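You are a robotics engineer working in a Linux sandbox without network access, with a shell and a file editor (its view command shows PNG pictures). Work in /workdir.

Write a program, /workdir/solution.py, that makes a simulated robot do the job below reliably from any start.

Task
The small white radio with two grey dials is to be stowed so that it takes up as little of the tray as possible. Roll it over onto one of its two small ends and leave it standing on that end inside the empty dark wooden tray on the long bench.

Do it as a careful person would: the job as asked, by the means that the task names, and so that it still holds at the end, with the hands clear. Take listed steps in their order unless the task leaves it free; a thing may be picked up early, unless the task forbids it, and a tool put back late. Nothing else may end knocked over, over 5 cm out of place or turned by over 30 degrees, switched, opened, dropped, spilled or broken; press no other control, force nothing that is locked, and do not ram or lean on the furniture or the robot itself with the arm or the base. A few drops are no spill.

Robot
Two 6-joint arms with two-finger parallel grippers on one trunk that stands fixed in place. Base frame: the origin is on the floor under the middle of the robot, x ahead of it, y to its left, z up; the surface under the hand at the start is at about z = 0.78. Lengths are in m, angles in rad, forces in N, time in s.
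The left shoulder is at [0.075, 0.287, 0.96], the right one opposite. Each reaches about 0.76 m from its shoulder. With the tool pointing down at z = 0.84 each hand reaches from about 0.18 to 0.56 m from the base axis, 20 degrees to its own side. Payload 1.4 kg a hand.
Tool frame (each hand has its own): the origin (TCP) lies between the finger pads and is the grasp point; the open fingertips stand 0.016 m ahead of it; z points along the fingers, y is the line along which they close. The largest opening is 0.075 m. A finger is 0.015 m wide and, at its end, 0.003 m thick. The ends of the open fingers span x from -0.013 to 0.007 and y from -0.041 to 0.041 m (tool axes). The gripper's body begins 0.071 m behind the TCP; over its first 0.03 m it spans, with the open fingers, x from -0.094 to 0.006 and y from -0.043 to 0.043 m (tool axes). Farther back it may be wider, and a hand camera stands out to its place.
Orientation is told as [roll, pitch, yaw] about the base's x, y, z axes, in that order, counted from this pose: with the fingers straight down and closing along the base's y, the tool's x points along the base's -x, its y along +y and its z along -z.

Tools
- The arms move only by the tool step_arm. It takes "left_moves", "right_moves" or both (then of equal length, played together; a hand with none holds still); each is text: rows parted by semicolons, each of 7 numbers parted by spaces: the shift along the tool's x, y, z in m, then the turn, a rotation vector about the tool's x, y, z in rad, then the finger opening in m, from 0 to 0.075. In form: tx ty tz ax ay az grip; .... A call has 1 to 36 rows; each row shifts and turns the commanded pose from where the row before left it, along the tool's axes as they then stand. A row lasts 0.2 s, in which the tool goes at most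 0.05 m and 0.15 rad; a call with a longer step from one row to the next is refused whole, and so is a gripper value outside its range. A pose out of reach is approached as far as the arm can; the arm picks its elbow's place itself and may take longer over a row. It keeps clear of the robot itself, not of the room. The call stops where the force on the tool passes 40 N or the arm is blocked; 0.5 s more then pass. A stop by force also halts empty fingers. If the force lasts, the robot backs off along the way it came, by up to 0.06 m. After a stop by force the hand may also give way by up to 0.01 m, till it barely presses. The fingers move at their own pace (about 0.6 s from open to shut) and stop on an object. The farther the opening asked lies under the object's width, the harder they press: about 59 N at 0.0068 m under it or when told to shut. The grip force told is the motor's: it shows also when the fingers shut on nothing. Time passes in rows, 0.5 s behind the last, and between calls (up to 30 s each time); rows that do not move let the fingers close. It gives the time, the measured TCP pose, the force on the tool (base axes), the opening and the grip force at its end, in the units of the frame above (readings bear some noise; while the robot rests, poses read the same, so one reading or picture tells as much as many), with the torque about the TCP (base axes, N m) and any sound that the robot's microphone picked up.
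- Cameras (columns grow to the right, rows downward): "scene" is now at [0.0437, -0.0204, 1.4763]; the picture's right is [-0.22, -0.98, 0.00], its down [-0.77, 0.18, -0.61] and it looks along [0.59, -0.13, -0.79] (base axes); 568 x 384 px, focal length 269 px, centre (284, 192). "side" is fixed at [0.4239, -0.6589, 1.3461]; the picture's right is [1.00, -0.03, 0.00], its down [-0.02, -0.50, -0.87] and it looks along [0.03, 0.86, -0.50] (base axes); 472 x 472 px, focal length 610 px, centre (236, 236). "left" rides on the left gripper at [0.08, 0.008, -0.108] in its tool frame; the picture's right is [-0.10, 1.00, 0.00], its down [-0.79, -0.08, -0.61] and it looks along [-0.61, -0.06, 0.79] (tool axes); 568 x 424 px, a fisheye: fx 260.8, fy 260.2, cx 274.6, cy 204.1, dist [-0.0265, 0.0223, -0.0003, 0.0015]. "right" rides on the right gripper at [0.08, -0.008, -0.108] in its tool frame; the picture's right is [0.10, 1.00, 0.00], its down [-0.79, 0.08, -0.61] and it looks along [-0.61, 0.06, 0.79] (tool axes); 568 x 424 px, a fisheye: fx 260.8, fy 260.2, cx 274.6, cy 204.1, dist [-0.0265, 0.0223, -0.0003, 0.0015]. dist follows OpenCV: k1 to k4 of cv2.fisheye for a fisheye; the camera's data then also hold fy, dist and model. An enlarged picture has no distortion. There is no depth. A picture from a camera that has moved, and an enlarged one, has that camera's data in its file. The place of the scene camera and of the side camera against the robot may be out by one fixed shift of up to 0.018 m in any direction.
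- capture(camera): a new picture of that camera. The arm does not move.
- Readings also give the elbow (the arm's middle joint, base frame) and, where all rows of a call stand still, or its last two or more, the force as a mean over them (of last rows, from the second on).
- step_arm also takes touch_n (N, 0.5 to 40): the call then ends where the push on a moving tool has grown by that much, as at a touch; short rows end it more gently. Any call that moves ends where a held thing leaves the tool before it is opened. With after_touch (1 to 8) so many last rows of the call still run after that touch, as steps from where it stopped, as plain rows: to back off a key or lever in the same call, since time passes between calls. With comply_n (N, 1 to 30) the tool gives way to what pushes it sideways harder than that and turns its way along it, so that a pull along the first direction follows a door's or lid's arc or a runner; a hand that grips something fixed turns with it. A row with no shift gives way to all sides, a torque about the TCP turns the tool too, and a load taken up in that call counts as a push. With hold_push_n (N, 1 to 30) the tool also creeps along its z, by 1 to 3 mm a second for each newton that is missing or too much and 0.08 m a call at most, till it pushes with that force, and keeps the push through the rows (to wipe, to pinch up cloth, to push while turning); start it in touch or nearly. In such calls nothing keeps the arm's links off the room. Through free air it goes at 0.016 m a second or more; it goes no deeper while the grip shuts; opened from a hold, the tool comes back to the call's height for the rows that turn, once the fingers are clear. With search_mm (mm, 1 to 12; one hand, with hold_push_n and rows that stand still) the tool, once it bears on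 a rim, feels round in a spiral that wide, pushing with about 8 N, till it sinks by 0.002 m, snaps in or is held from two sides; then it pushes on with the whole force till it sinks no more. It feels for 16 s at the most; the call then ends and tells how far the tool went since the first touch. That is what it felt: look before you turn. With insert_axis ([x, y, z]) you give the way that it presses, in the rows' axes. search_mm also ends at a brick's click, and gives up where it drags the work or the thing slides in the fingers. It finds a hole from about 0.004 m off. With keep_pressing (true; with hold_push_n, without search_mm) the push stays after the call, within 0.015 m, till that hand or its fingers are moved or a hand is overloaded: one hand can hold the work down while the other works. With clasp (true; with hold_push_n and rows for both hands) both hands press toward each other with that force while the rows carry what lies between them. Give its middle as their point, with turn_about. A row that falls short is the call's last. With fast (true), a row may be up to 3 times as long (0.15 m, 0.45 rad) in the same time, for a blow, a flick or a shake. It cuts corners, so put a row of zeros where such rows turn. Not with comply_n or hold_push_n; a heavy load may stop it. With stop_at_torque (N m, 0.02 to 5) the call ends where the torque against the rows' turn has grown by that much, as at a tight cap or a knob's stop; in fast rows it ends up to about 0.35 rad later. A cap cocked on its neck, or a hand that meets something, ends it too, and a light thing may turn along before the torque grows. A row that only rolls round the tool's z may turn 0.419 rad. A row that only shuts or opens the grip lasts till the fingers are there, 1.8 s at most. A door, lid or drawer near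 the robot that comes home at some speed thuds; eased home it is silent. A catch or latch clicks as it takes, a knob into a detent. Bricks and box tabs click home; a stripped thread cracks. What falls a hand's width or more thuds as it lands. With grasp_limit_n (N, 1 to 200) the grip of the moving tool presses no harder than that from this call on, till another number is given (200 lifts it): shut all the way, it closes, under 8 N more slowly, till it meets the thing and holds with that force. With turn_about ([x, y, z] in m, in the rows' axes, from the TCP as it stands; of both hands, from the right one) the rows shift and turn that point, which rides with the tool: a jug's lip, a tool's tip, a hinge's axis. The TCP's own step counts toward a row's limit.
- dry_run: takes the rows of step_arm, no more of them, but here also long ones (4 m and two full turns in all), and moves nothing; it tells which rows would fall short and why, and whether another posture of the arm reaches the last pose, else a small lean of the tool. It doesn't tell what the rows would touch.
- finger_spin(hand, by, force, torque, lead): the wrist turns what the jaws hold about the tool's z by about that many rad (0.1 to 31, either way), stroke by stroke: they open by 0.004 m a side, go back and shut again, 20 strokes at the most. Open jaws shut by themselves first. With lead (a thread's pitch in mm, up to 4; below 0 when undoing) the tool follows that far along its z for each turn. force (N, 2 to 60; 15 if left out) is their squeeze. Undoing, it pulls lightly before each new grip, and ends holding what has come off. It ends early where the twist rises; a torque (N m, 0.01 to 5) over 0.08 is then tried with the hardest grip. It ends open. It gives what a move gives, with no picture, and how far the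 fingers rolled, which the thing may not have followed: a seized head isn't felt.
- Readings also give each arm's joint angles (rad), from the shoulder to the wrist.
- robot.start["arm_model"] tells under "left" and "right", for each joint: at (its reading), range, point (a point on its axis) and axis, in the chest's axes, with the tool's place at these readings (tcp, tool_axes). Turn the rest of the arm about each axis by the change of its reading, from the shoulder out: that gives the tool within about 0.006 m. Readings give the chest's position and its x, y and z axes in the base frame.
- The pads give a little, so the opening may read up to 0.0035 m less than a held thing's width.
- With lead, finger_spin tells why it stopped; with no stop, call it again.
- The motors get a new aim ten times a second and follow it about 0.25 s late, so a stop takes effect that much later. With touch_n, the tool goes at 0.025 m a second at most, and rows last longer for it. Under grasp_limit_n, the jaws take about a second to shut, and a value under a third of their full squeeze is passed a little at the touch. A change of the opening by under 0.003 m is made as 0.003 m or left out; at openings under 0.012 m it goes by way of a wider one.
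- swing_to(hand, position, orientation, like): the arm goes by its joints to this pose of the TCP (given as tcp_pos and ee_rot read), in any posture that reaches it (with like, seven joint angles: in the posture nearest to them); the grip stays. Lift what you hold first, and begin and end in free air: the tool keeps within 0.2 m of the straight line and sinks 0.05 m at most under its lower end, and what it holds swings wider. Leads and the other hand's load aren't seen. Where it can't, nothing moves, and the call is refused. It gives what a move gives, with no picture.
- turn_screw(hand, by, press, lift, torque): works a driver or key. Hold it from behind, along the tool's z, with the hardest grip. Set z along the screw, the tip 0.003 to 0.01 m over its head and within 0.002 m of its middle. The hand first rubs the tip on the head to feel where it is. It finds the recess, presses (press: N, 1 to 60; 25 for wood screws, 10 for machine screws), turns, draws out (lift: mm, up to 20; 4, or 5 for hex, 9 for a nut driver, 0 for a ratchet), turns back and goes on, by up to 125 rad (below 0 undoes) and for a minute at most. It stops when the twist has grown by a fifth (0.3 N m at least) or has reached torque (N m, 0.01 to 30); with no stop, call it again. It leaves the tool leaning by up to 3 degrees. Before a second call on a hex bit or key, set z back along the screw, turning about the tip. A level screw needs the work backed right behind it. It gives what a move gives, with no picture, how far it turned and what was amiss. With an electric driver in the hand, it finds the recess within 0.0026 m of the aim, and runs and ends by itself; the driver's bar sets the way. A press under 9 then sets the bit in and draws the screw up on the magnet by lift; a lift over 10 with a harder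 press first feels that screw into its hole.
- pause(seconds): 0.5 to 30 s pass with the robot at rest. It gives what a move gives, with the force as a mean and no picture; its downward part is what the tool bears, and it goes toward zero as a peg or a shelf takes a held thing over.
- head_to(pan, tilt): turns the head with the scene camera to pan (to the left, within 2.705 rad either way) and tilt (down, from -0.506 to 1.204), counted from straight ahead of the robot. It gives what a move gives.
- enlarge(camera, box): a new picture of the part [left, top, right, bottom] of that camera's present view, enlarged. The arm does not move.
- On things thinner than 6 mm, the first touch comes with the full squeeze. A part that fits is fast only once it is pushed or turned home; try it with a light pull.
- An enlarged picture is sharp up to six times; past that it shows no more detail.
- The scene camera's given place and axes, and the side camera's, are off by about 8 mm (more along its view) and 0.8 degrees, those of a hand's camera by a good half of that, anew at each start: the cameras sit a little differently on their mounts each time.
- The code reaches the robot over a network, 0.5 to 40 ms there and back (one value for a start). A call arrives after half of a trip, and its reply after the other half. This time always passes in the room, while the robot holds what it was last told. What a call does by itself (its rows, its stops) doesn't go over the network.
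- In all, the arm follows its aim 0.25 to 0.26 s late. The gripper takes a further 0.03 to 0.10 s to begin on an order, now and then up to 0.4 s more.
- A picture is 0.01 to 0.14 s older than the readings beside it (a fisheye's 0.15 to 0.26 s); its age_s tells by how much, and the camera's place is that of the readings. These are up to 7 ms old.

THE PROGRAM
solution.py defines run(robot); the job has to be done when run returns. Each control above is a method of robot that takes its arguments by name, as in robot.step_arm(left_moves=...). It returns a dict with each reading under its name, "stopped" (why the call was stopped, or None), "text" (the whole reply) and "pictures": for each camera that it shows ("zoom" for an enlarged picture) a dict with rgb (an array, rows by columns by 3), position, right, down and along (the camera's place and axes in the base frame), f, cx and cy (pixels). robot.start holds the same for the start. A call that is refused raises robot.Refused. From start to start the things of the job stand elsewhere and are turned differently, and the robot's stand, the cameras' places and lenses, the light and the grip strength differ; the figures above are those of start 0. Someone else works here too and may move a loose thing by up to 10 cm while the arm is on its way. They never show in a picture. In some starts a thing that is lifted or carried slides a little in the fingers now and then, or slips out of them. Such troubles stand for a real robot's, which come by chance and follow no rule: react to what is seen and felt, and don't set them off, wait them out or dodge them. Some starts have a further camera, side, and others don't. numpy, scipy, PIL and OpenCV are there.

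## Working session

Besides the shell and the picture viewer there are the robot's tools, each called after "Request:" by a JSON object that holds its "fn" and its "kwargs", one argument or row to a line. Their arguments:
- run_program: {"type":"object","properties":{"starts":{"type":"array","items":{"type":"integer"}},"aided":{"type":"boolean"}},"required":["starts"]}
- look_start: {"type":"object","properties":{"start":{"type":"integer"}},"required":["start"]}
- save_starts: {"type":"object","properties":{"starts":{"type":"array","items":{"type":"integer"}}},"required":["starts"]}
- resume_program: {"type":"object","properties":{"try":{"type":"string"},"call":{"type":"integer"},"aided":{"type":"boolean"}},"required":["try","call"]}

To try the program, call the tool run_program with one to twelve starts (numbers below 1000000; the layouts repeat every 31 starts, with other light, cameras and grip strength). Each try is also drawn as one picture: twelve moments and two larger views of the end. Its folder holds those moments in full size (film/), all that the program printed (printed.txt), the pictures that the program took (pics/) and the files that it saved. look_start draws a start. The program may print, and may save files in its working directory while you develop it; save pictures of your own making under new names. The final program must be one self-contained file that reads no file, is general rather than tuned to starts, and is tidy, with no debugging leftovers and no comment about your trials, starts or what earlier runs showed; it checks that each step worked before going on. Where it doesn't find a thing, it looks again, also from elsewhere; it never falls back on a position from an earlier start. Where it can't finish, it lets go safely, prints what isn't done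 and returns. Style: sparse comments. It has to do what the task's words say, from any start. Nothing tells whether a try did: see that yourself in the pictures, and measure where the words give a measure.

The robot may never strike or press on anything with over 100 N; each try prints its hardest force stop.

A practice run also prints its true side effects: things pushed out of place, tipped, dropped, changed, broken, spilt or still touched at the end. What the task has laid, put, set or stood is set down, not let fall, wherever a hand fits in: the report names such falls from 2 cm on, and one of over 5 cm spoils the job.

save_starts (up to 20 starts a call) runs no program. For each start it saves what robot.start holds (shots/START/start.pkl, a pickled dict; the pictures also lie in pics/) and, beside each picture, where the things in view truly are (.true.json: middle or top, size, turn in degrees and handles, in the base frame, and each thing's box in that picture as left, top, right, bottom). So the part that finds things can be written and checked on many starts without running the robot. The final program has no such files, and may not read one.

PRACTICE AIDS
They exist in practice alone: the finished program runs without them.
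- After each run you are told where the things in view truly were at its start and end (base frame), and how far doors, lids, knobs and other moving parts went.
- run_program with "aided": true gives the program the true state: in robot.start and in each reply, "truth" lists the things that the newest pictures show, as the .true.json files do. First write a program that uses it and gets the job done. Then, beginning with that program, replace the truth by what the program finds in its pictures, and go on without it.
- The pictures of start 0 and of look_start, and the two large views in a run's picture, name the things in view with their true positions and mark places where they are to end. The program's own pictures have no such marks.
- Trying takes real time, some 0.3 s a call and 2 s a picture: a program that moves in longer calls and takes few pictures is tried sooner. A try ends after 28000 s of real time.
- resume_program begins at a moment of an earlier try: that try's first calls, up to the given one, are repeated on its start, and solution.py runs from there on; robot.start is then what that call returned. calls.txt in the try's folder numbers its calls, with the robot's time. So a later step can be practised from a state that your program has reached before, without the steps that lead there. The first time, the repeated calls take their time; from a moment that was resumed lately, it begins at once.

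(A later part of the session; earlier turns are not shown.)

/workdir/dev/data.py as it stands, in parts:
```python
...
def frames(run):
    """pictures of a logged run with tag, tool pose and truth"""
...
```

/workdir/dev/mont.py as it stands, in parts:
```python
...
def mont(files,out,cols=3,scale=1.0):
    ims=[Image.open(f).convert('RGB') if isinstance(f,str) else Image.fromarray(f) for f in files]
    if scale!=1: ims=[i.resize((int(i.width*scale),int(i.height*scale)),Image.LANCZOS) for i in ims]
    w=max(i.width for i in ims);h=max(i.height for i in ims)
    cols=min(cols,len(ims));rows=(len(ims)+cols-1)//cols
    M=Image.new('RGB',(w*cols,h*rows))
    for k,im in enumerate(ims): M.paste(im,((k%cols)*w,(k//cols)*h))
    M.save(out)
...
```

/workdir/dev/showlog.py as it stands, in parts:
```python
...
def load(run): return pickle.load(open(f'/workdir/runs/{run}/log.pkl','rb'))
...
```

```bash
cd /workdir; cat src/c_plan.py src/e_motion.py
```

```text
# ---------------------------------------------------------------- planning

def hand_spheres():
    """Spheres (x, y, z, radius) in the tool frame that cover the open hand and its camera."""
    finger = [(0.005, 0.040, 0.014, 0.003), (-0.011, 0.040, 0.014, 0.003), (0.003, 0.043, -0.010, 0.005),
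              (-0.025, 0.042, -0.008, 0.004), (0.001, 0.047, -0.035, 0.008), (-0.045, 0.046, -0.033, 0.007),
              (0.0, 0.054, -0.060, 0.010), (-0.045, 0.054, -0.058, 0.010), (-0.088, 0.052, -0.058, 0.009)]
    body = [(x, y, -0.086, 0.015) for x in (-0.007, -0.032, -0.057, -0.082) for y in (0.0, 0.03)]
    rest = [(-0.044, 0, -0.125, 0.033), (-0.044, 0, -0.17, 0.035), (0.088, 0, -0.118, 0.026),
            (0.055, 0, -0.122, 0.012), (0.02, 0, -0.125, 0.012)]
    mirrored = [(x, -y, z, r) for x, y, z, r in finger + body if y]
    return np.array(finger + body + rest + mirrored)


HAND = hand_spheres()
RADIO_CORNERS = np.array(list(itertools.product((-1, 1), repeat=3))) * (RADIO.half - RADIO.radius)
RADIO_SPHERES = np.vstack([RADIO_CORNERS, RADIO_CORNERS * [0.33, 1, 1], DIAL_TOPS - 0.008 * UP])
MOUNT = (np.array([0.0, 0.0, 0.45]), np.array([0.15, 0.45, 0.45]))
STANDOFF = 0.085
CARRY_HEIGHT = BENCH + 2 * TRAY.half[2] + 0.03

Plan = namedtuple("Plan", "side grip grasp goal score")


def radio_distance(points):
    """Distance of points, given in the radio's frame, from the radio and its dials."""
    distance = box_distance(points, RADIO.half, RADIO.radius)
    for top in DIAL_TOPS:
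        radial = np.linalg.norm(points[..., :2] - top[:2], axis=-1) - DIAL_RADIUS
        axial = np.abs(points[..., 2] - top[2] + 0.01) - 0.01
        distance = np.minimum(distance, np.hypot(np.maximum(radial, 0), np.maximum(axial, 0))
                              + np.minimum(np.maximum(radial, axial), 0))
    return distance


class Room:
    """What the hand has to keep clear of: bench, tray, the arms' mount and the clutter in the overview."""

    def __init__(self, tray, overview=None):
        self.tray = tray
        self.overview = overview

    def in_tray(self, points):
        """How far points lie inside the tray's walls, seen from above."""
        local = transform(np.linalg.inv(self.tray), points)
        return -box_distance(local[..., :2], TRAY.half[:2] - TRAY_WALL)

    def distance(self, points, floor=True):
        inside = self.in_tray(points)
        above_rim = points[..., 2] - BENCH - 2 * TRAY.half[2]
        beside_wall = np.abs(inside + TRAY_WALL / 2) - TRAY_WALL / 2
        distance = np.minimum(np.hypot(np.maximum(above_rim, 0), np.maximum(beside_wall, 0)),
                              box_distance(points - MOUNT[0], MOUNT[1]))
        if floor:
            distance = np.minimum(distance, points[..., 2] - BENCH - TRAY_FLOOR * (inside > 0))
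        return distance

    def hand_clearance(self, arm, tools):
        centres = transform(tools, HAND[:, :3])
        motors = arm.inverse(tools)[2]
        return np.minimum((self.distance(centres) - HAND[:, 3]).min(-1), self.distance(motors).min(-1) - 0.045)

    def radio_clearance(self, radios, floor=True):
        return self.distance(transform(radios, RADIO_SPHERES), floor).min(-1) - RADIO.radius

    def ease(self, arm, tools):
        """1 where the arm has ample room in its joints and around the hand, 0 or less where it has none."""
        return np.minimum(np.minimum(arm.inverse(tools)[1] / 0.25, self.hand_clearance(arm, tools) / 0.03), 1)


def backed_off(tools, distance=STANDOFF):
    return shifted(tools, -distance * tools[..., :3, 2])


def top_axis(radio):
    """Index and sign of the radio's own axis that points up."""
    index = int(np.argmax(np.abs(radio[2, :3])))
    return index, np.sign(radio[2, index])


def grips(radio):
    """Tool poses in the radio's frame, each with the end that is to be on top and a merit."""
    index, sign = top_axis(radio)
    axes = np.eye(3)
    closing = axes[2] if index == 1 else axes[1]
    if index == 0:
        sides = [(sign, face * axes[2], np.radians(np.arange(20, 91, 10))) for face in (-1, 1)]
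    else:
        sides = [(end, sign * axes[index], np.radians(np.arange(0, 76, 5))) for end in (-1, 1)]
    for end, near, leans in sides:
        for lean, flip, offset in itertools.product(leans, (-1, 1), (0.0, 0.01, 0.02, 0.03, 0.04)):
            z = -np.cos(lean) * near - np.sin(lean) * end * axes[0]
            y = flip * closing
            grip = pose(np.column_stack([np.cross(y, z), y, z]), end * offset * axes[0] + 0.004 * near)
            sweep = transform(np.array([backed_off(grip, d) for d in (0, 0.02, 0.04)]), HAND[:, :3])
            room = radio_distance(sweep) - HAND[:, 3]
            beside = np.abs(HAND[:, 1]) > 0.035
            if room[:, ~beside].min() > 0.014 and room[:, beside].min() > 0.001:
                yield grip, end, -6 * offset


def standing_goals(room, end):
    """Poses of the radio on its end inside the tray, with a merit for lying near the middle."""
    upright = turn_between(np.array([end, 0.0, 0.0]), UP)
    goals, merits = [], []
    for x, y in itertools.product((-0.05, -0.025, 0, 0.025, 0.05), repeat=2):
        position = transform(room.tray, np.array([[x, y, 0.0]]))[0]
        position[2] = BENCH + TRAY_FLOOR + RADIO.half[0]
        for yaw in np.radians(np.arange(0, 360, 10)):
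            goals.append(pose(turn(yaw * UP) @ upright, position))
            merits.append(-4 * np.hypot(x, y))
    return np.array(goals), np.array(merits)


def underside(radios):
    return transform(radios, RADIO_SPHERES)[..., 2].min(-1) - RADIO.radius


def at_height(tools, grip, height=CARRY_HEIGHT):
    """The tool poses, raised or lowered so that the held radio's underside is at that height."""
    return shifted(tools, (height - underside(tools @ np.linalg.inv(grip)))[..., None] * UP)


def grasp_ease(arm, room, grasp, grip):
    tools = np.array([grasp, backed_off(grasp, 0.04), backed_off(grasp), at_height(grasp, grip)])
    return room.ease(arm, tools).min()


def place_ease(arm, room, tools, grip):
    stages = [tools, at_height(tools, grip), backed_off(tools)]
    return np.min([room.ease(arm, stage) for stage in stages], axis=0)


def plans(arms, room, radio):
    """Ways to take the radio and stand it in the tray in one go, the best first."""
    goals = {end: standing_goals(room, end) for end in (-1, 1)}
    found = []
    for grip, end, grip_merit in grips(radio):
        grasp = radio @ grip
        for side, arm in arms.items():
            taking = grasp_ease(arm, room, grasp, grip)
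            if taking <= 0:
                continue
            places, merits = goals[end]
            reachable = arm.inverse(places @ grip)[1] > 0
            if not reachable.any():
                continue
            places, merits = places[reachable], merits[reachable]
            placing = place_ease(arm, room, places @ grip, grip)
            scores = np.minimum(placing, taking) + 0.2 * (placing + taking) + merits + grip_merit
            best = np.argmax(scores)
            if placing[best] > 0:
                found.append((Plan(side, grip, grasp, places[best], scores[best]), taking, placing[best]))
    return sorted(found, key=lambda p: -p[0].score)


# ---------------------------------------------------------------- motion

class Setback(Exception):
    """A step did not work out."""


def straight(start, end, stride=0.02, swing=0.08):
    shift, spin = difference(start, end)
    count = max(1, int(np.ceil(max(np.linalg.norm(shift) / stride, np.linalg.norm(spin) / swing))))
    return np.array([start @ pose(turn(spin * t), shift * t) for t in np.arange(1, count + 1) / count])


class Hand:
    """One arm. `tool` is the pose read, `target` the pose wanted, `aim` the pose commanded to get it."""

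    def __init__(self, robot, side):
        self.robot, self.side = robot, side
        self.arm = Kinematics(robot.start["arm_model"][side], np.array(robot.start["chest position"]))
        self.opening = OPEN
        self.load = 0.0
        self.trim = np.zeros(6)
        self.read(robot.start)
        self.aim = self.target = self.tool

    def read(self, reply):
        rotation = Rotation.from_euler("xyz", reply[self.side + "_ee_rot"]).as_matrix() @ TOOL_DOWN
        self.tool = pose(rotation, reply[self.side + "_tcp_pos"])
        self.width = reply[self.side + "_gripper_width"]

    def move(self, path, load=None, trim=None):
        """Run through the poses, while the allowances for load and friction pass over to the given ones."""
        joints, margins, _ = self.arm.inverse(path)
        if margins.min() < -0.1:
            raise Setback(f"the {self.side} arm cannot reach that far")
        loads = np.linspace(self.load, self.load if load is None else load, len(path) + 1)[1:]
        trims = np.linspace(self.trim, np.zeros(6) if trim is None else trim, len(path) + 1)[1:]
        aims = []
        for q, weight, extra in zip(joints, loads, trims):
            aim = self.arm.forward(np.clip(q - self.arm.sag(q, weight) + extra, *self.arm.limits.T))
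            aims.extend(straight(aims[-1] if aims else self.aim, aim, 0.048, 0.145))
        self.target, self.load, self.trim = path[-1], loads[-1], trims[-1]
        for first in range(0, len(aims), 36):
            self._send(aims[first:first + 36])

    def _send(self, aims):
        rows = [np.concatenate([*difference(a, b), [self.opening]]) for a, b in zip([self.aim, *aims], aims)]
        text = ";".join(" ".join(f"{value:.6f}" for value in row) for row in rows)
        reply = self.robot.step_arm(**{self.side + "_moves": text})
        self.read(reply)
        self.aim = aims[-1]
        if reply["stopped"]:
            self.aim = self.target = self.tool
            raise Setback(f"the {self.side} arm was {reply['stopped']}")

    def go(self, target, stride=0.02, **allowances):
        self.move(straight(self.target, target, stride), **allowances)

    def settle(self, tries=2):
        """Take out what friction leaves between the reading and the target."""
        for _ in range(tries):
            distance, twist = gap(self.tool, self.target)
            if distance < 0.003 and twist < 0.02:
                break
            error = self.arm.inverse(self.target)[0] - self.arm.inverse(self.tool)[0]
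            self.move(self.target[None], trim=np.clip(self.trim + 0.8 * error, -0.04, 0.04))

    def fingers(self, opening):
        self.opening = opening
        self._send([self.aim] * 3)
```

```bash
cd /workdir; cat src/d1_cam.py; cat dev/common.py dev/data.py dev/viz.py dev/t1.py dev/mont.py
```

```text
# ---------------------------------------------------------------- seeing

def ramp(values, low, high):
    return np.clip((values - low) / (high - low), 0, 1)


class View:
    """A picture with its camera, and how much each pixel looks like each material."""

    def __init__(self, picture):
        self.pose = pose(Rotation.from_matrix(np.column_stack(
            [picture["right"], picture["down"], picture["along"]])).as_matrix(), picture["position"])
        self.focal = np.array([picture["f"], picture.get("fy", picture["f"])])
        self.centre = np.array([picture["cx"], picture["cy"]]) - 0.5
        self.fisheye = picture["dist"] if picture.get("model") == "fisheye" else None
        self.rgb = cv2.GaussianBlur(picture["rgb"].astype(np.float32), (0, 0), 0.8)
        self.size = np.array(self.rgb.shape[1::-1])

        red, green, blue = np.log(self.rgb + 3).transpose(2, 0, 1)
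        warmth = red - blue
        redness = (red - green) / np.maximum(warmth, 0.2)
        wood = ramp(warmth, 0.35, 0.55) * ramp(redness, 0.54, 0.46)
        sunny = green[(wood > 0.9) & (green > np.log(60))]
        light = green - (np.median(sunny) if len(sunny) > 500 else np.log(130))
        neutral = ramp(warmth, 0.55, 0.35)
        self.maps = {
            "light": light,
            "neutral": neutral,
            "warm": 1 - neutral,
            "wood": wood,
            "pale": neutral * ramp(light, -0.9, -0.4),
            "white": neutral * ramp(light, -0.3, 0.15),
            "tray": ramp(warmth, 0.15, 0.35) * ramp(redness, 0.46, 0.54) * ramp(light, -0.2, -0.5),
            "dark": ramp(light, -0.3, -0.7),
            "bright": ramp(light, -0.7, -0.3),
        }

    @property
    def eye(self):
        return self.pose[:3, 3]

    def project(self, points):
        local = (points - self.eye) @ self.pose[:3, :3]
        across = np.maximum(np.linalg.norm(local[..., :2], axis=-1, keepdims=True), 1e-9)
        theta = np.minimum(np.arctan2(across, local[..., 2:]), 1.5)
        if self.fisheye is None:
            spread = np.tan(theta)
        else:
            spread = theta * np.polyval([*self.fisheye[::-1], 1], theta ** 2)
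        return self.centre + self.focal * local[..., :2] / across * spread

    def covers(self, pixels):
        return ((pixels > 2) & (pixels < self.size - 3)).all(-1)

    def sample(self, image, pixels):
        flat = pixels.reshape(-1, 2).T[::-1]
        return ndimage.map_coordinates(image, flat, order=1).reshape(pixels.shape[:-1])

    def likeness(self, material, points):
        return self.sample(self.maps[material], self.project(points))


def rounded_box(shape):
    grid = np.array([p for p in itertools.product(range(6), repeat=3) if sum(p) == 5], float)
    octant = shape.half - shape.radius + shape.radius * unit(np.sin(grid * np.pi / 10))
    return np.vstack([octant * signs for signs in itertools.product((-1, 1), repeat=3)])


def dial(top):
    angles = np.linspace(0, 2 * np.pi, 24, endpoint=False)
    ring = top + DIAL_RADIUS * np.column_stack([np.cos(angles), np.sin(angles), 0 * angles])
    return np.vstack([ring, ring - (top[2] - RADIO.half[2]) * UP])


# A model is a list of convex parts, each with the materials expected within and around its outline.
Part = namedtuple("Part", "points inside outside samples")
RADIO_MODEL = [Part(rounded_box(RADIO), "pale", "warm", 100),
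               *(Part(dial(top), "neutral", None, 24) for top in DIAL_TOPS)]
TRAY_MODEL = [Part(rounded_box(TRAY), "tray", "wood", 160)]

Sighting = namedtuple("Sighting", "pose support")


def outline(part, thing, eye):
    """Points on a part's outline as seen from the eye, and the outward normals there (base frame)."""
    points = transform(thing, part.points)
    rays = points - eye
    sight = unit(unit(rays).mean(0))
    flat = rays @ turn_between(UP, sight)
    hull = cv2.convexHull((flat[:, :2] / np.maximum(flat[:, 2:], 1e-3)).astype(np.float32), returnPoints=False)
    loop = points[np.append(hull, hull[0])]
    lengths = np.cumsum([0, *np.linalg.norm(np.diff(unit(loop - eye), axis=0), axis=1)])
    places = (np.arange(part.samples) + 0.5) / part.samples * lengths[-1]
    rim = np.column_stack([np.interp(places, lengths, column) for column in loop.T])
    segment = np.searchsorted(lengths, places)
    normals = unit(np.cross(loop[segment] - loop[segment - 1], rim - eye))
    return rim, normals * np.sign(((rim - points.mean(0)) * normals).sum(-1))[:, None]


def search(view, model, poses, offsets, band):
    """For each pose, the offset at which the first part's outline matches best; best matches first."""
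    part = model[0]._replace(samples=48)
    found = []
    for thing in poses:
        rim, normals = outline(part, thing, view.eye)
        inner = view.likeness(part.inside, rim - band * normals + offsets[:, None])
        outer = view.likeness(part.outside, rim + band * normals + offsets[:, None])
        core = view.likeness(part.inside, (rim[::3] + rim.mean(0)) / 2 + offsets[:, None])
        scores = (inner * (0.3 + 0.7 * outer)).mean(-1) * (0.5 + 0.5 * core.mean(-1))
        found.append(Sighting(shifted(thing, offsets[np.argmax(scores)]), scores.max()))
    return sorted(found, key=lambda sighting: -sighting.support)


def edges(view, part, rim, normals, reach):
    """Look along each normal for the part's edge. Gives pixel, direction, distance (px) and strength."""
    pixels = view.project(rim)
    stretch = (view.project(rim + 0.001 * normals) - pixels) / 0.001
    directions, scale = unit(stretch), np.median(np.linalg.norm(stretch, axis=-1))
    span = int(max(3, reach * scale))
    steps = np.arange(-span - 4, span + 5)
    lines = pixels[:, None] + steps[:, None] * directions[:, None]

    def either_side(image):
        values = ndimage.uniform_filter1d(view.sample(image, lines), 3, axis=1)
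        return values[:, 1:-7], values[:, 7:-1]

    inside = either_side(view.maps[part.inside])[0]
    if part.outside:
        outside = either_side(view.maps[part.outside])[1]
    else:
        inner_light, outer_light = either_side(view.maps["light"])
        outside = np.maximum(either_side(view.maps["warm"])[1], ramp(outer_light - inner_light, 0.1, 0.3))
    colours = np.stack([view.sample(channel, lines) for channel in view.rgb.transpose(2, 0, 1)], axis=-1)
    slope = np.linalg.norm(np.gradient(colours, axis=1), axis=-1)
    before, middle, after = slope[:, 3:-5], slope[:, 4:-4], slope[:, 5:-3]
    peaks = (middle >= before) & (middle > after)
    strength = inside * outside * peaks * middle / (middle + 3) * view.covers(lines[:, 4:-4])
    best = np.arange(len(rim)), np.argmax(strength * (1 - 0.4 * (steps[4:-4] / span) ** 2), axis=1)
    fraction = 0.5 * (after - before)[best] / np.maximum((2 * middle - before - after)[best], 1e-6)
    distance = steps[4:-4][best[1]] + np.clip(fraction, -0.5, 0.5)
    return directions, distance, ramp(strength[best], 0.1, 0.5), scale


def unhidden(model, thing, rim, eye):
    """Which outline points the radio's own body and dials leave in sight."""
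    if model is not RADIO_MODEL:
        return np.ones(len(rim), bool)
    rays = rim[:, None] + np.geomspace(0.004, 0.1, 10)[:, None] * unit(eye - rim)[:, None]
    return radio_distance(transform(np.linalg.inv(thing), rays)).min(-1) > -0.001


def fit(view, model, guess, spread, start=None, reach=0.012):
    """Fit a pose to the edges in a view. `spread` says how far it may shift and turn along its own axes."""
    thing = guess if start is None else start
    prior = np.diag(1 / np.array(spread) ** 2)
    for reach in np.geomspace(reach, 0.002, 8):
        rows, misses, weights, tolerances, shares = [], [], [], [], []
        for part in model:
            rim, normals = outline(part, thing, view.eye)
            seen = unhidden(model, thing, rim, view.eye) & view.covers(view.project(rim))
            if seen.sum() < 4:
                shares.append(0.0)
                continue
            rim, normals = rim[seen], normals[seen]
            directions, distance, strength, scale = edges(view, part, rim, normals, reach)
            local = transform(np.linalg.inv(thing), rim)
            nudges = [pose(turn(n[3:]), n[:3]) for n in np.eye(6) * 1e-4]
            moved = view.project(transform(thing @ np.array(nudges), local)) - view.project(rim)
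            rows.append((moved * directions).sum(-1).T / 1e-4)
            misses.append(distance)
            weights.append(strength)
            tolerances.append(np.full(len(rim), max(1.0, 0.3 * reach * scale)))
            shares.append(np.mean(strength * (np.abs(distance) < max(1.5, 0.0012 * scale))))
        if not rows:
            return Sighting(thing, np.zeros(len(model)))
        rows, misses, weights, tolerances = map(np.concatenate, (rows, misses, weights, tolerances))
        away, step = np.concatenate(difference(guess, thing)), np.zeros(6)
        for _ in range(5):
            trust = weights / (1 + ((misses - rows @ step) / tolerances) ** 2) / (2 * tolerances) ** 2
            step = np.linalg.solve(rows.T * trust @ rows + prior, rows.T * trust @ misses - prior @ away)
        thing = thing @ pose(turn(step[3:]), step[:3])
    return Sighting(thing, np.array(shares))


def lattice(extent, pitch, dimensions=2):
    line = np.arange(-extent, extent + pitch / 2, pitch)
    return np.array(list(itertools.product(*[line] * dimensions, *[[0.0]] * (3 - dimensions))))

import sys,pickle,json,glob,types,numpy as np
np.set_printoptions(precision=4,suppress=True,linewidth=200)
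def load_src():
    m=types.ModuleType('S'); sys.modules['S']=m
    open('/workdir/dev/built.py','w').write(''.join(open(f).read() for f in sorted(glob.glob('/workdir/src/*.py'))))
    exec(compile(open('/workdir/dev/built.py').read(),'/workdir/dev/built.py','exec'),m.__dict__); return m
S=load_src()
def start(i): return pickle.load(open(f'/workdir/shots/{i}/start.pkl','rb'))
def truth(i):
    th={}
    for f in glob.glob(f'/workdir/shots/{i}/pics/*.true.json'):
        for t in json.load(open(f))['things']: th[t['name']]=t
    return th
def tpose(t): return S.pose(S.turn(np.radians(t['yaw'])*S.UP),t['centre'])
from sag import *
import cv2,os
def frames(run):
    """pictures of a logged run with tag, tool pose and truth"""
    s,L=load(run);files=sorted(f for f in glob.glob(f'/workdir/runs/{run}/pics/*.png') if not os.path.basename(f).startswith('000'))
    k=0;tag=None;info={};last=s;out=[]
    for n,name,kw,e in L:
        if name=='mark': tag=kw;info.update(e);continue
        if 'left_tcp_pos' in e: last=e
        for c,p in e['pictures'].items():
            p=dict(p);p['rgb']=cv2.imread(files[k])[...,::-1].copy();k+=1
            tr=thing(e,'wooden desk tray');side=info.get('side')
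            out.append(dict(run=run,n=n,tag=tag,cam=kw.get('camera'),pic=p,radio=true_radio(e),radio_t=thing(e,'battery radio'),tray=tr and tpose(tr),side=side,grip=info.get('grip'),tool=side and toolof(last,side),reply=last,start=s))
    return out
from data import *
from mont import mont
def draw(v,model,T,im=None,color=(0,255,0),text=None):
    if im is None: im=np.clip(v.rgb,0,255).astype(np.uint8).copy()
    for part in model:
        rim,n=S.outline(part,T,v.eye);ok=S.unhidden(model,T,rim,v.eye)
        for p in v.project(rim[ok]): cv2.circle(im,(int(p[0]*16),int(p[1]*16)),16,color,-1,cv2.LINE_AA,4)
    if text: cv2.putText(im,text,(4,18),0,.55,(255,255,0),2)
    return im
def err(A,B):
    """position error mm, and rotation (deg, base axes), allowing for the half-turn symmetry"""
    best=None
    for F in (np.eye(4),S.pose(S.turn(np.pi*S.UP))):
        r=Rot.from_matrix((A@F)[:3,:3]@B[:3,:3].T).as_rotvec()
        if best is None or np.linalg.norm(r)<np.linalg.norm(best): best=r
    return np.round((A-B)[:3,3]*1000,1),np.round(np.degrees(best),1)
from viz import *
import time
ims=[];im2=[]
for i in range(6):
    for f in frames(f'007_start{i}'):
        if f['tag']=='zoom radio':
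            v=S.View(f['pic']);G=f['radio'];t=time.time()
            c=S.search(v,S.RADIO_MODEL,[G],S.lattice(.036,.004),.005)[0]
            r=S.fit(v,S.RADIO_MODEL,G,[.03,.03,.03,.03,.03,.1],c.pose)
            print(i,round(c.support,2),r.support,*err(r.pose,G),round(time.time()-t,2))
            if i<3: ims.append(draw(v,S.RADIO_MODEL,r.pose))
        if f['tag']=='overview':
            v=S.View(f['pic']);G=f['tray'];t=time.time()
            c=S.search(v,S.TRAY_MODEL,[G],S.lattice(.036,.006),.008)[0]
            r=S.fit(v,S.TRAY_MODEL,G,[.03,.03,.03,.03,.03,.1],c.pose)
            print(i,'tray',round(c.support,2),r.support,*err(r.pose,G),round(time.time()-t,2))
        if f['tag']=='zoom end':
            v=S.View(f['pic']);G=f['tray'];t=time.time()
            c=S.search(v,S.TRAY_MODEL,[G],S.lattice(.036,.006),.008)[0]
            r=S.fit(v,S.TRAY_MODEL,G,[.03,.03,.03,.03,.03,.1],c.pose)
            print(i,'tray zoom',round(c.support,2),r.support,*err(r.pose,G),round(time.time()-t,2))
            if i<3: im2.append(draw(v,S.TRAY_MODEL,r.pose))
mont(ims+im2,'m.png',3)
import sys
from PIL import Image
def mont(files,out,cols=3,scale=1.0):
    ims=[Image.open(f).convert('RGB') if isinstance(f,str) else Image.fromarray(f) for f in files]
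    if scale!=1: ims=[i.resize((int(i.width*scale),int(i.height*scale)),Image.LANCZOS) for i in ims]
    w=max(i.width for i in ims);h=max(i.height for i in ims)
    cols=min(cols,len(ims));rows=(len(ims)+cols-1)//cols
    M=Image.new('RGB',(w*cols,h*rows))
    for k,im in enumerate(ims): M.paste(im,((k%cols)*w,(k//cols)*h))
    M.save(out)
if __name__=='__main__':
    mont(sys.argv[4:],sys.argv[1],int(sys.argv[2]),float(sys.argv[3]))
```

```bash
cd /workdir; cat dev/aided1.py dev/logwrap.py dev/sag.py dev/showlog.py
```

```text
def true_thing(reply, name):
    for t in reply.get('truth', []):
        if t['name'] == name: return t
def tp(t): return pose(turn(np.radians(t['yaw'])*UP), t['centre'])
def zoom(robot, p, c, size):
    d = np.array(c)-p['position']; z = d@p['along']
    u = p['cx']+p['f']*(d@p['right'])/z; v = p['cy']+p['f']*(d@p['down'])/z; h = p['f']*size/z
    return robot.enlarge(camera='scene', box=[int(u-h*1.4), int(v-h), int(u+h*1.4), int(v+h)])
def tell(tag, r, hand):
    t = true_thing(r, 'battery radio')
    if tag in ('shut','lifted','low','down','open'): print(tag, hand.width, t and (t['tilt'], t['foot_top_z'][0]), t and np.round(transform(np.linalg.inv(hand.tool), np.array([t['centre']]))[0], 3), 'off', np.round(gap(hand.target, hand.tool), 3))
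def run(robot):
    hands = {s: Hand(robot, s) for s in ('left', 'right')}
    def park(h):
        out = 0.55 if h.side == 'left' else -0.55
        park = pose(turn(out*UP)@TOOL_DOWN, h.arm.base*[1,1,0]+[0.24*np.cos(out), 0.24*np.sin(out), 1.01])
        h.move(h.arm.path(h.target, park, 0.045, 0.14))
    for h in hands.values(): park(h)
    robot.head_to(pan=0.0, tilt=0.98)
    robot.mark('overview'); r = robot.capture(camera='scene'); ov = r['pictures']['scene']
    radio = tp(true_thing(r, 'battery radio')); room = Room(tp(true_thing(r, 'wooden desk tray')))
    robot.mark('zoom radio'); zoom(robot, ov, radio[:3,3], 0.11)
    h = None
    def look(tag):
        robot.mark(tag, side=h.side, grip=plan.grip); r = robot.capture(camera=h.side); tell(tag, r, h); return r
    try:
        for attempt in range(3):
            plan = plans({s: h.arm for s, h in hands.items()}, room, radio)[0][0]
            h = hands[plan.side]
            pre = backed_off(plan.grasp)
            h.move(h.arm.path(h.target, shifted(pre, 0.04*UP))); h.go(pre); h.settle()
            r = look('pre')
            t = true_thing(r, 'battery radio') or true_thing(robot.capture(camera='scene'), 'battery radio')
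            if np.linalg.norm(t['centre']-radio[:3,3]) < 0.004: break
            print('moved'); radio = tp(t)
            h.go(shifted(pre, 0.04*UP)); park(h)
        h.go(backed_off(plan.grasp, 0.055)); h.settle(); look('near')
        h.go(plan.grasp, 0.01); h.settle(); look('at')
        h.fingers(0.0); look('shut')
        h.move(straight(h.target, shifted(h.target, 0.006*UP), 0.002), load=RADIO_WEIGHT)
        h.go(at_height(plan.grasp, plan.grip)); look('lifted')
        place = plan.goal@plan.grip
        h.move(at_height(h.arm.path(h.target, at_height(place, plan.grip)), plan.grip)); look('over')
        robot.mark('zoom over'); zoom(robot, ov, plan.goal[:3,3]+0.04*UP, 0.2)
        h.go(shifted(place, 0.02*UP)); h.settle(); look('low')
        robot.mark('zoom low'); zoom(robot, ov, plan.goal[:3,3], 0.2)
        h.go(place, 0.005); h.move(np.array([place]*5), load=0.0)
        for k in range(2):
            dz = underside(h.tool@np.linalg.inv(plan.grip))-underside(h.target@np.linalg.inv(plan.grip))
            print('dz', round(dz,4), end=' ')
            h.go(shifted(h.target, dz*UP), 0.004)
        look('down')
        h.fingers(OPEN); look('open')
        h.go(backed_off(h.target), 0.01); look('back')
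        h.go(shifted(h.target, 0.03*UP)); park(h)
    except Setback as e:
        print(e); look('setback'); h.load = 0; h.fingers(OPEN); park(h)
    robot.mark('end'); robot.capture(camera='scene')
    robot.mark('zoom end'); zoom(robot, ov, plan.goal[:3,3], 0.2)

# ---- development wrapper
import pickle as _pickle, json as _json
class _Log:
    def __init__(self, robot):
        self._r = robot; self.start = robot.start; self.Refused = robot.Refused; self.log = []; self.n = 0
    def __getattr__(self, name):
        f = getattr(self._r, name)
        def call(**kw):
            r = f(**kw); self.n += 1
            e = {k: v for k, v in r.items() if k != 'pictures'}
            e['pictures'] = {c: {a: b for a, b in p.items() if a != 'rgb'} for c, p in r.get('pictures', {}).items()}
            self.log.append((self.n, name, kw, e)); self.last = r
            return r
        return call
    def mark(self, tag, **kw): self.log.append((self.n, 'mark', tag, kw))
_run = run
def run(robot):
    global LOG
    LOG = _Log(robot)
    try: _run(LOG)
    finally:
        s = {k: v for k, v in robot.start.items() if k != 'pictures'}
        s['pictures'] = {c: {a: b for a, b in p.items() if a != 'rgb'} for c, p in robot.start.get('pictures', {}).items()}
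        _pickle.dump((s, LOG.log), open('log.pkl', 'wb'))
from showlog import *
from scipy.spatial.transform import Rotation as Rot
def toolof(e,side): return S.pose(Rot.from_euler('xyz',e[side+'_ee_rot']).as_matrix()@S.TOOL_DOWN,e[side+'_tcp_pos'])
def true_radio(e):
    r=thing(e,'battery radio');a=thing(e,'battery radio volume dial');b=thing(e,'battery radio tuning dial')
    if r and r['tilt']==0: return tpose(r)
    if not r or not (a or b): return None
    z=-np.array((a or b)['axis']);z/=np.linalg.norm(z);c=np.array(r['centre'])
    if a and b: x=np.array(b['centre'])-a['centre']
    else:
        d=np.array((a or b)['centre'])-c; d-=z*(d@z); d/=np.linalg.norm(d); sg=-1 if a else 1
        x=S.turn(z*sg*np.arctan2(.003,.033))@d*sg
    x-=z*(x@z);x/=np.linalg.norm(x)
    return S.pose(np.column_stack([x,np.cross(z,x),z]),c)
def torque(arm,q,p):
    M=arm._moves(q)
    return np.array([ (m[:3,:3]@a)@np.cross(p-S.transform(m,pt[None])[0],[0,0,-1.]) for m,a,pt in zip(M,arm.axes,arm.points)])
if __name__=='__main__':
  for run in sys.argv[2:]:
    s,L=load(run);side=sys.argv[1]
    arm=S.Kinematics(s['arm_model'][side],np.array(s['chest position']));aim=toolof(s,side)
    for n,name,kw,e in L:
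        if name=='mark': print('---',kw); continue
        if name=='capture':
            R=true_radio(e)
            if R is not None: 
                G=np.linalg.inv(T)@R; print('    radio in tool',G[:3,3],G[:3,0],G[:3,1],'long',R[:3,0])
        if name=='step_arm' and side+'_moves' in kw:
            for row in kw[side+'_moves'].split(';'):
                v=np.array(row.split(),float);aim=aim@S.pose(S.turn(v[3:6]),v[:3])
            T=toolof(e,side);q=np.array(e[side+'_joint angles'])[arm.MOVING]
            print(n,np.round(q-arm.inverse(aim)[0],3),np.round(torque(arm,q,T[:3,3]+0.015*T[:3,2]),3),np.round(q-arm.inverse(T)[0],3))
            if e['stopped']: break
from common import *
def load(run): return pickle.load(open(f'/workdir/runs/{run}/log.pkl','rb'))
def thing(e,name):
    T=e.get('truth') or []
    for t in (T if isinstance(T,list) else T['things']):
        if t['name']==name: return t
if __name__=='__main__':
    s,L=load(sys.argv[1]); side=sys.argv[2]
    for n,name,kw,e in L:
        if name=='mark': print('---',kw); continue
        if name in('capture','enlarge'):
            t=thing(e,'wooden desk tray'); print(n,name,kw.get('camera'),t and t['centre']); continue
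        if side+'_tcp_pos' in e: print(n,name,e['time_s'],e[side+'_tcp_pos'],e[side+'_joint angles'],e[side+'_contact_force'],e[side+'_ft_torque'],e['stopped'] or '')
```

View /workdir/dev/m.png

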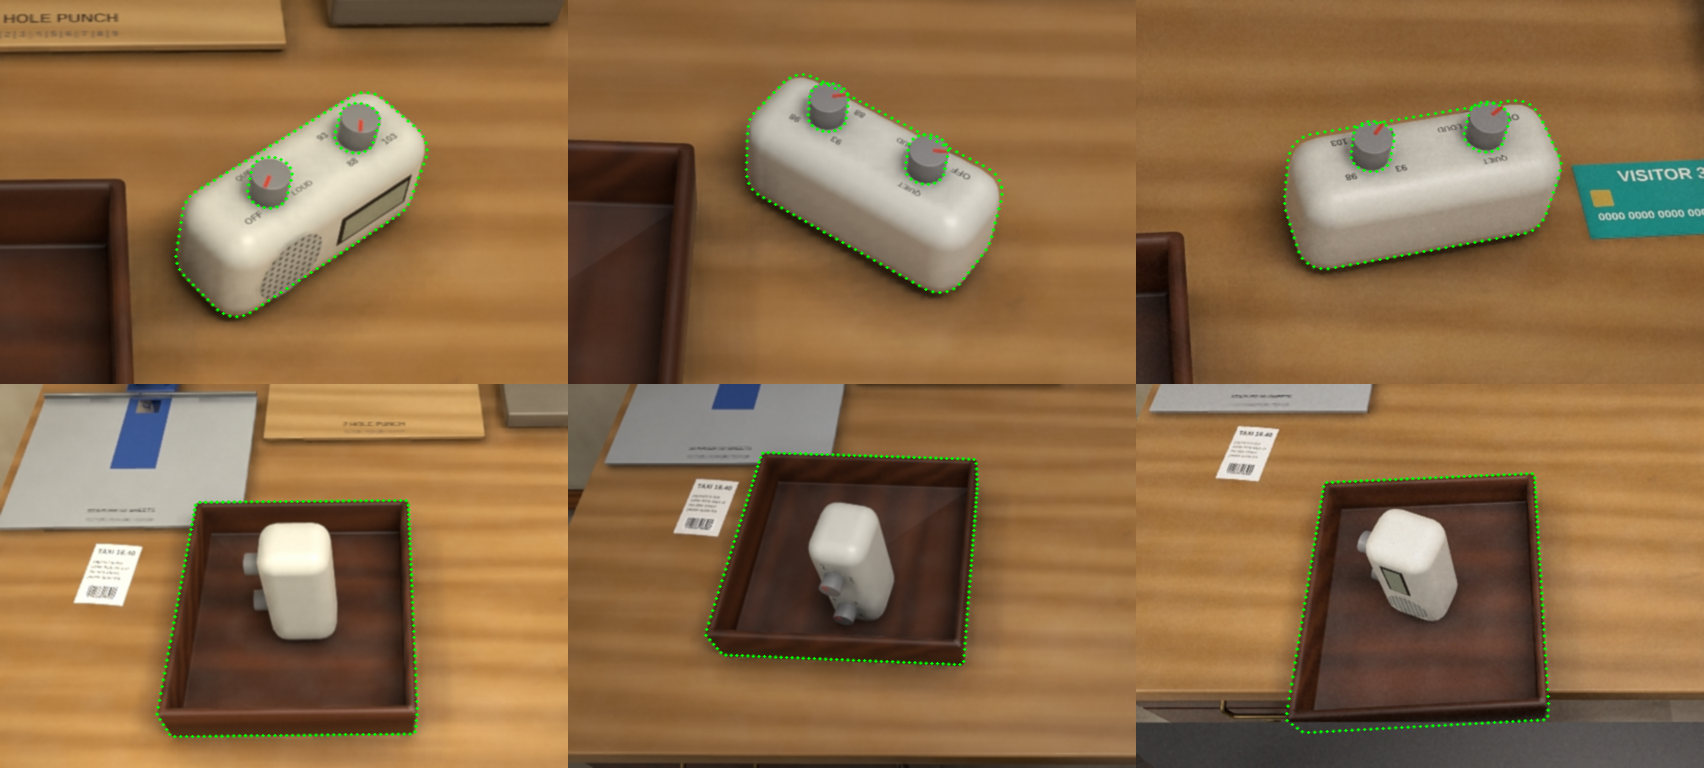

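```bash
cd /workdir/dev; cat > t2.py <<'EOF'
from viz import *
import time
ims=[]
for i in (0,2,3):
    for f in frames(f'007_start{i}'):
        if f['tag'] in ('pre','at','over','low') and f['cam']!='scene':
            ims.append(f['pic']['rgb'])
            print(i,f['tag'],f['cam'])
mont(ims,'m2.png',4,0.75)
EOF
python t2.py; python - <<'EOF'
import json,glob
for f in sorted(glob.glob('/workdir/shots/0/pics/*scene*.true.json')):
    for t in json.load(open(f))['things']:
        if 'radio' in t['name'] or 'tray' in t['name']: print(t)
EOF
```

```text
0 pre left
0 at left
0 over left
0 low left
2 pre right
2 pre left
2 at left
2 over left
2 low left
3 pre left
3 at left
3 over left
3 low left
{'name': 'battery radio', 'centre': [0.58, -0.125, 0.815], 'size': [0.15, 0.06, 0.07], 'yaw': -53.0, 'tilt': 0, 'foot_top_z': [0.78, 0.85], 'box': [260, 164, 300, 207]}
{'name': 'wooden desk tray', 'centre': [0.45, 0.1, 0.807], 'size': [0.25, 0.27, 0.055], 'yaw': 90.0, 'tilt': 0, 'foot_top_z': [0.78, 0.835], 'box': [167, 186, 266, 298]}
{'name': 'battery radio volume dial', 'centre': [0.558, -0.1, 0.858], 'handles': [[0.558, -0.1, 0.859]], 'moves': 'turns', 'axis': [0.0, 0.0, -1.0], 'pivot': [0.558, -0.1, 0.85], 'now': -0.0, 'shut_open': [0.0, 240.0], 'box': [271, 178, 278, 187]}
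{'name': 'battery radio tuning dial', 'centre': [0.598, -0.153, 0.858], 'handles': [[0.598, -0.153, 0.859]], 'moves': 'turns', 'axis': [0.0, 0.0, -1.0], 'pivot': [0.598, -0.153, 0.85], 'now': -0.0, 'shut_open': [0.0, 270.0], 'box': [285, 166, 292, 174]}
```

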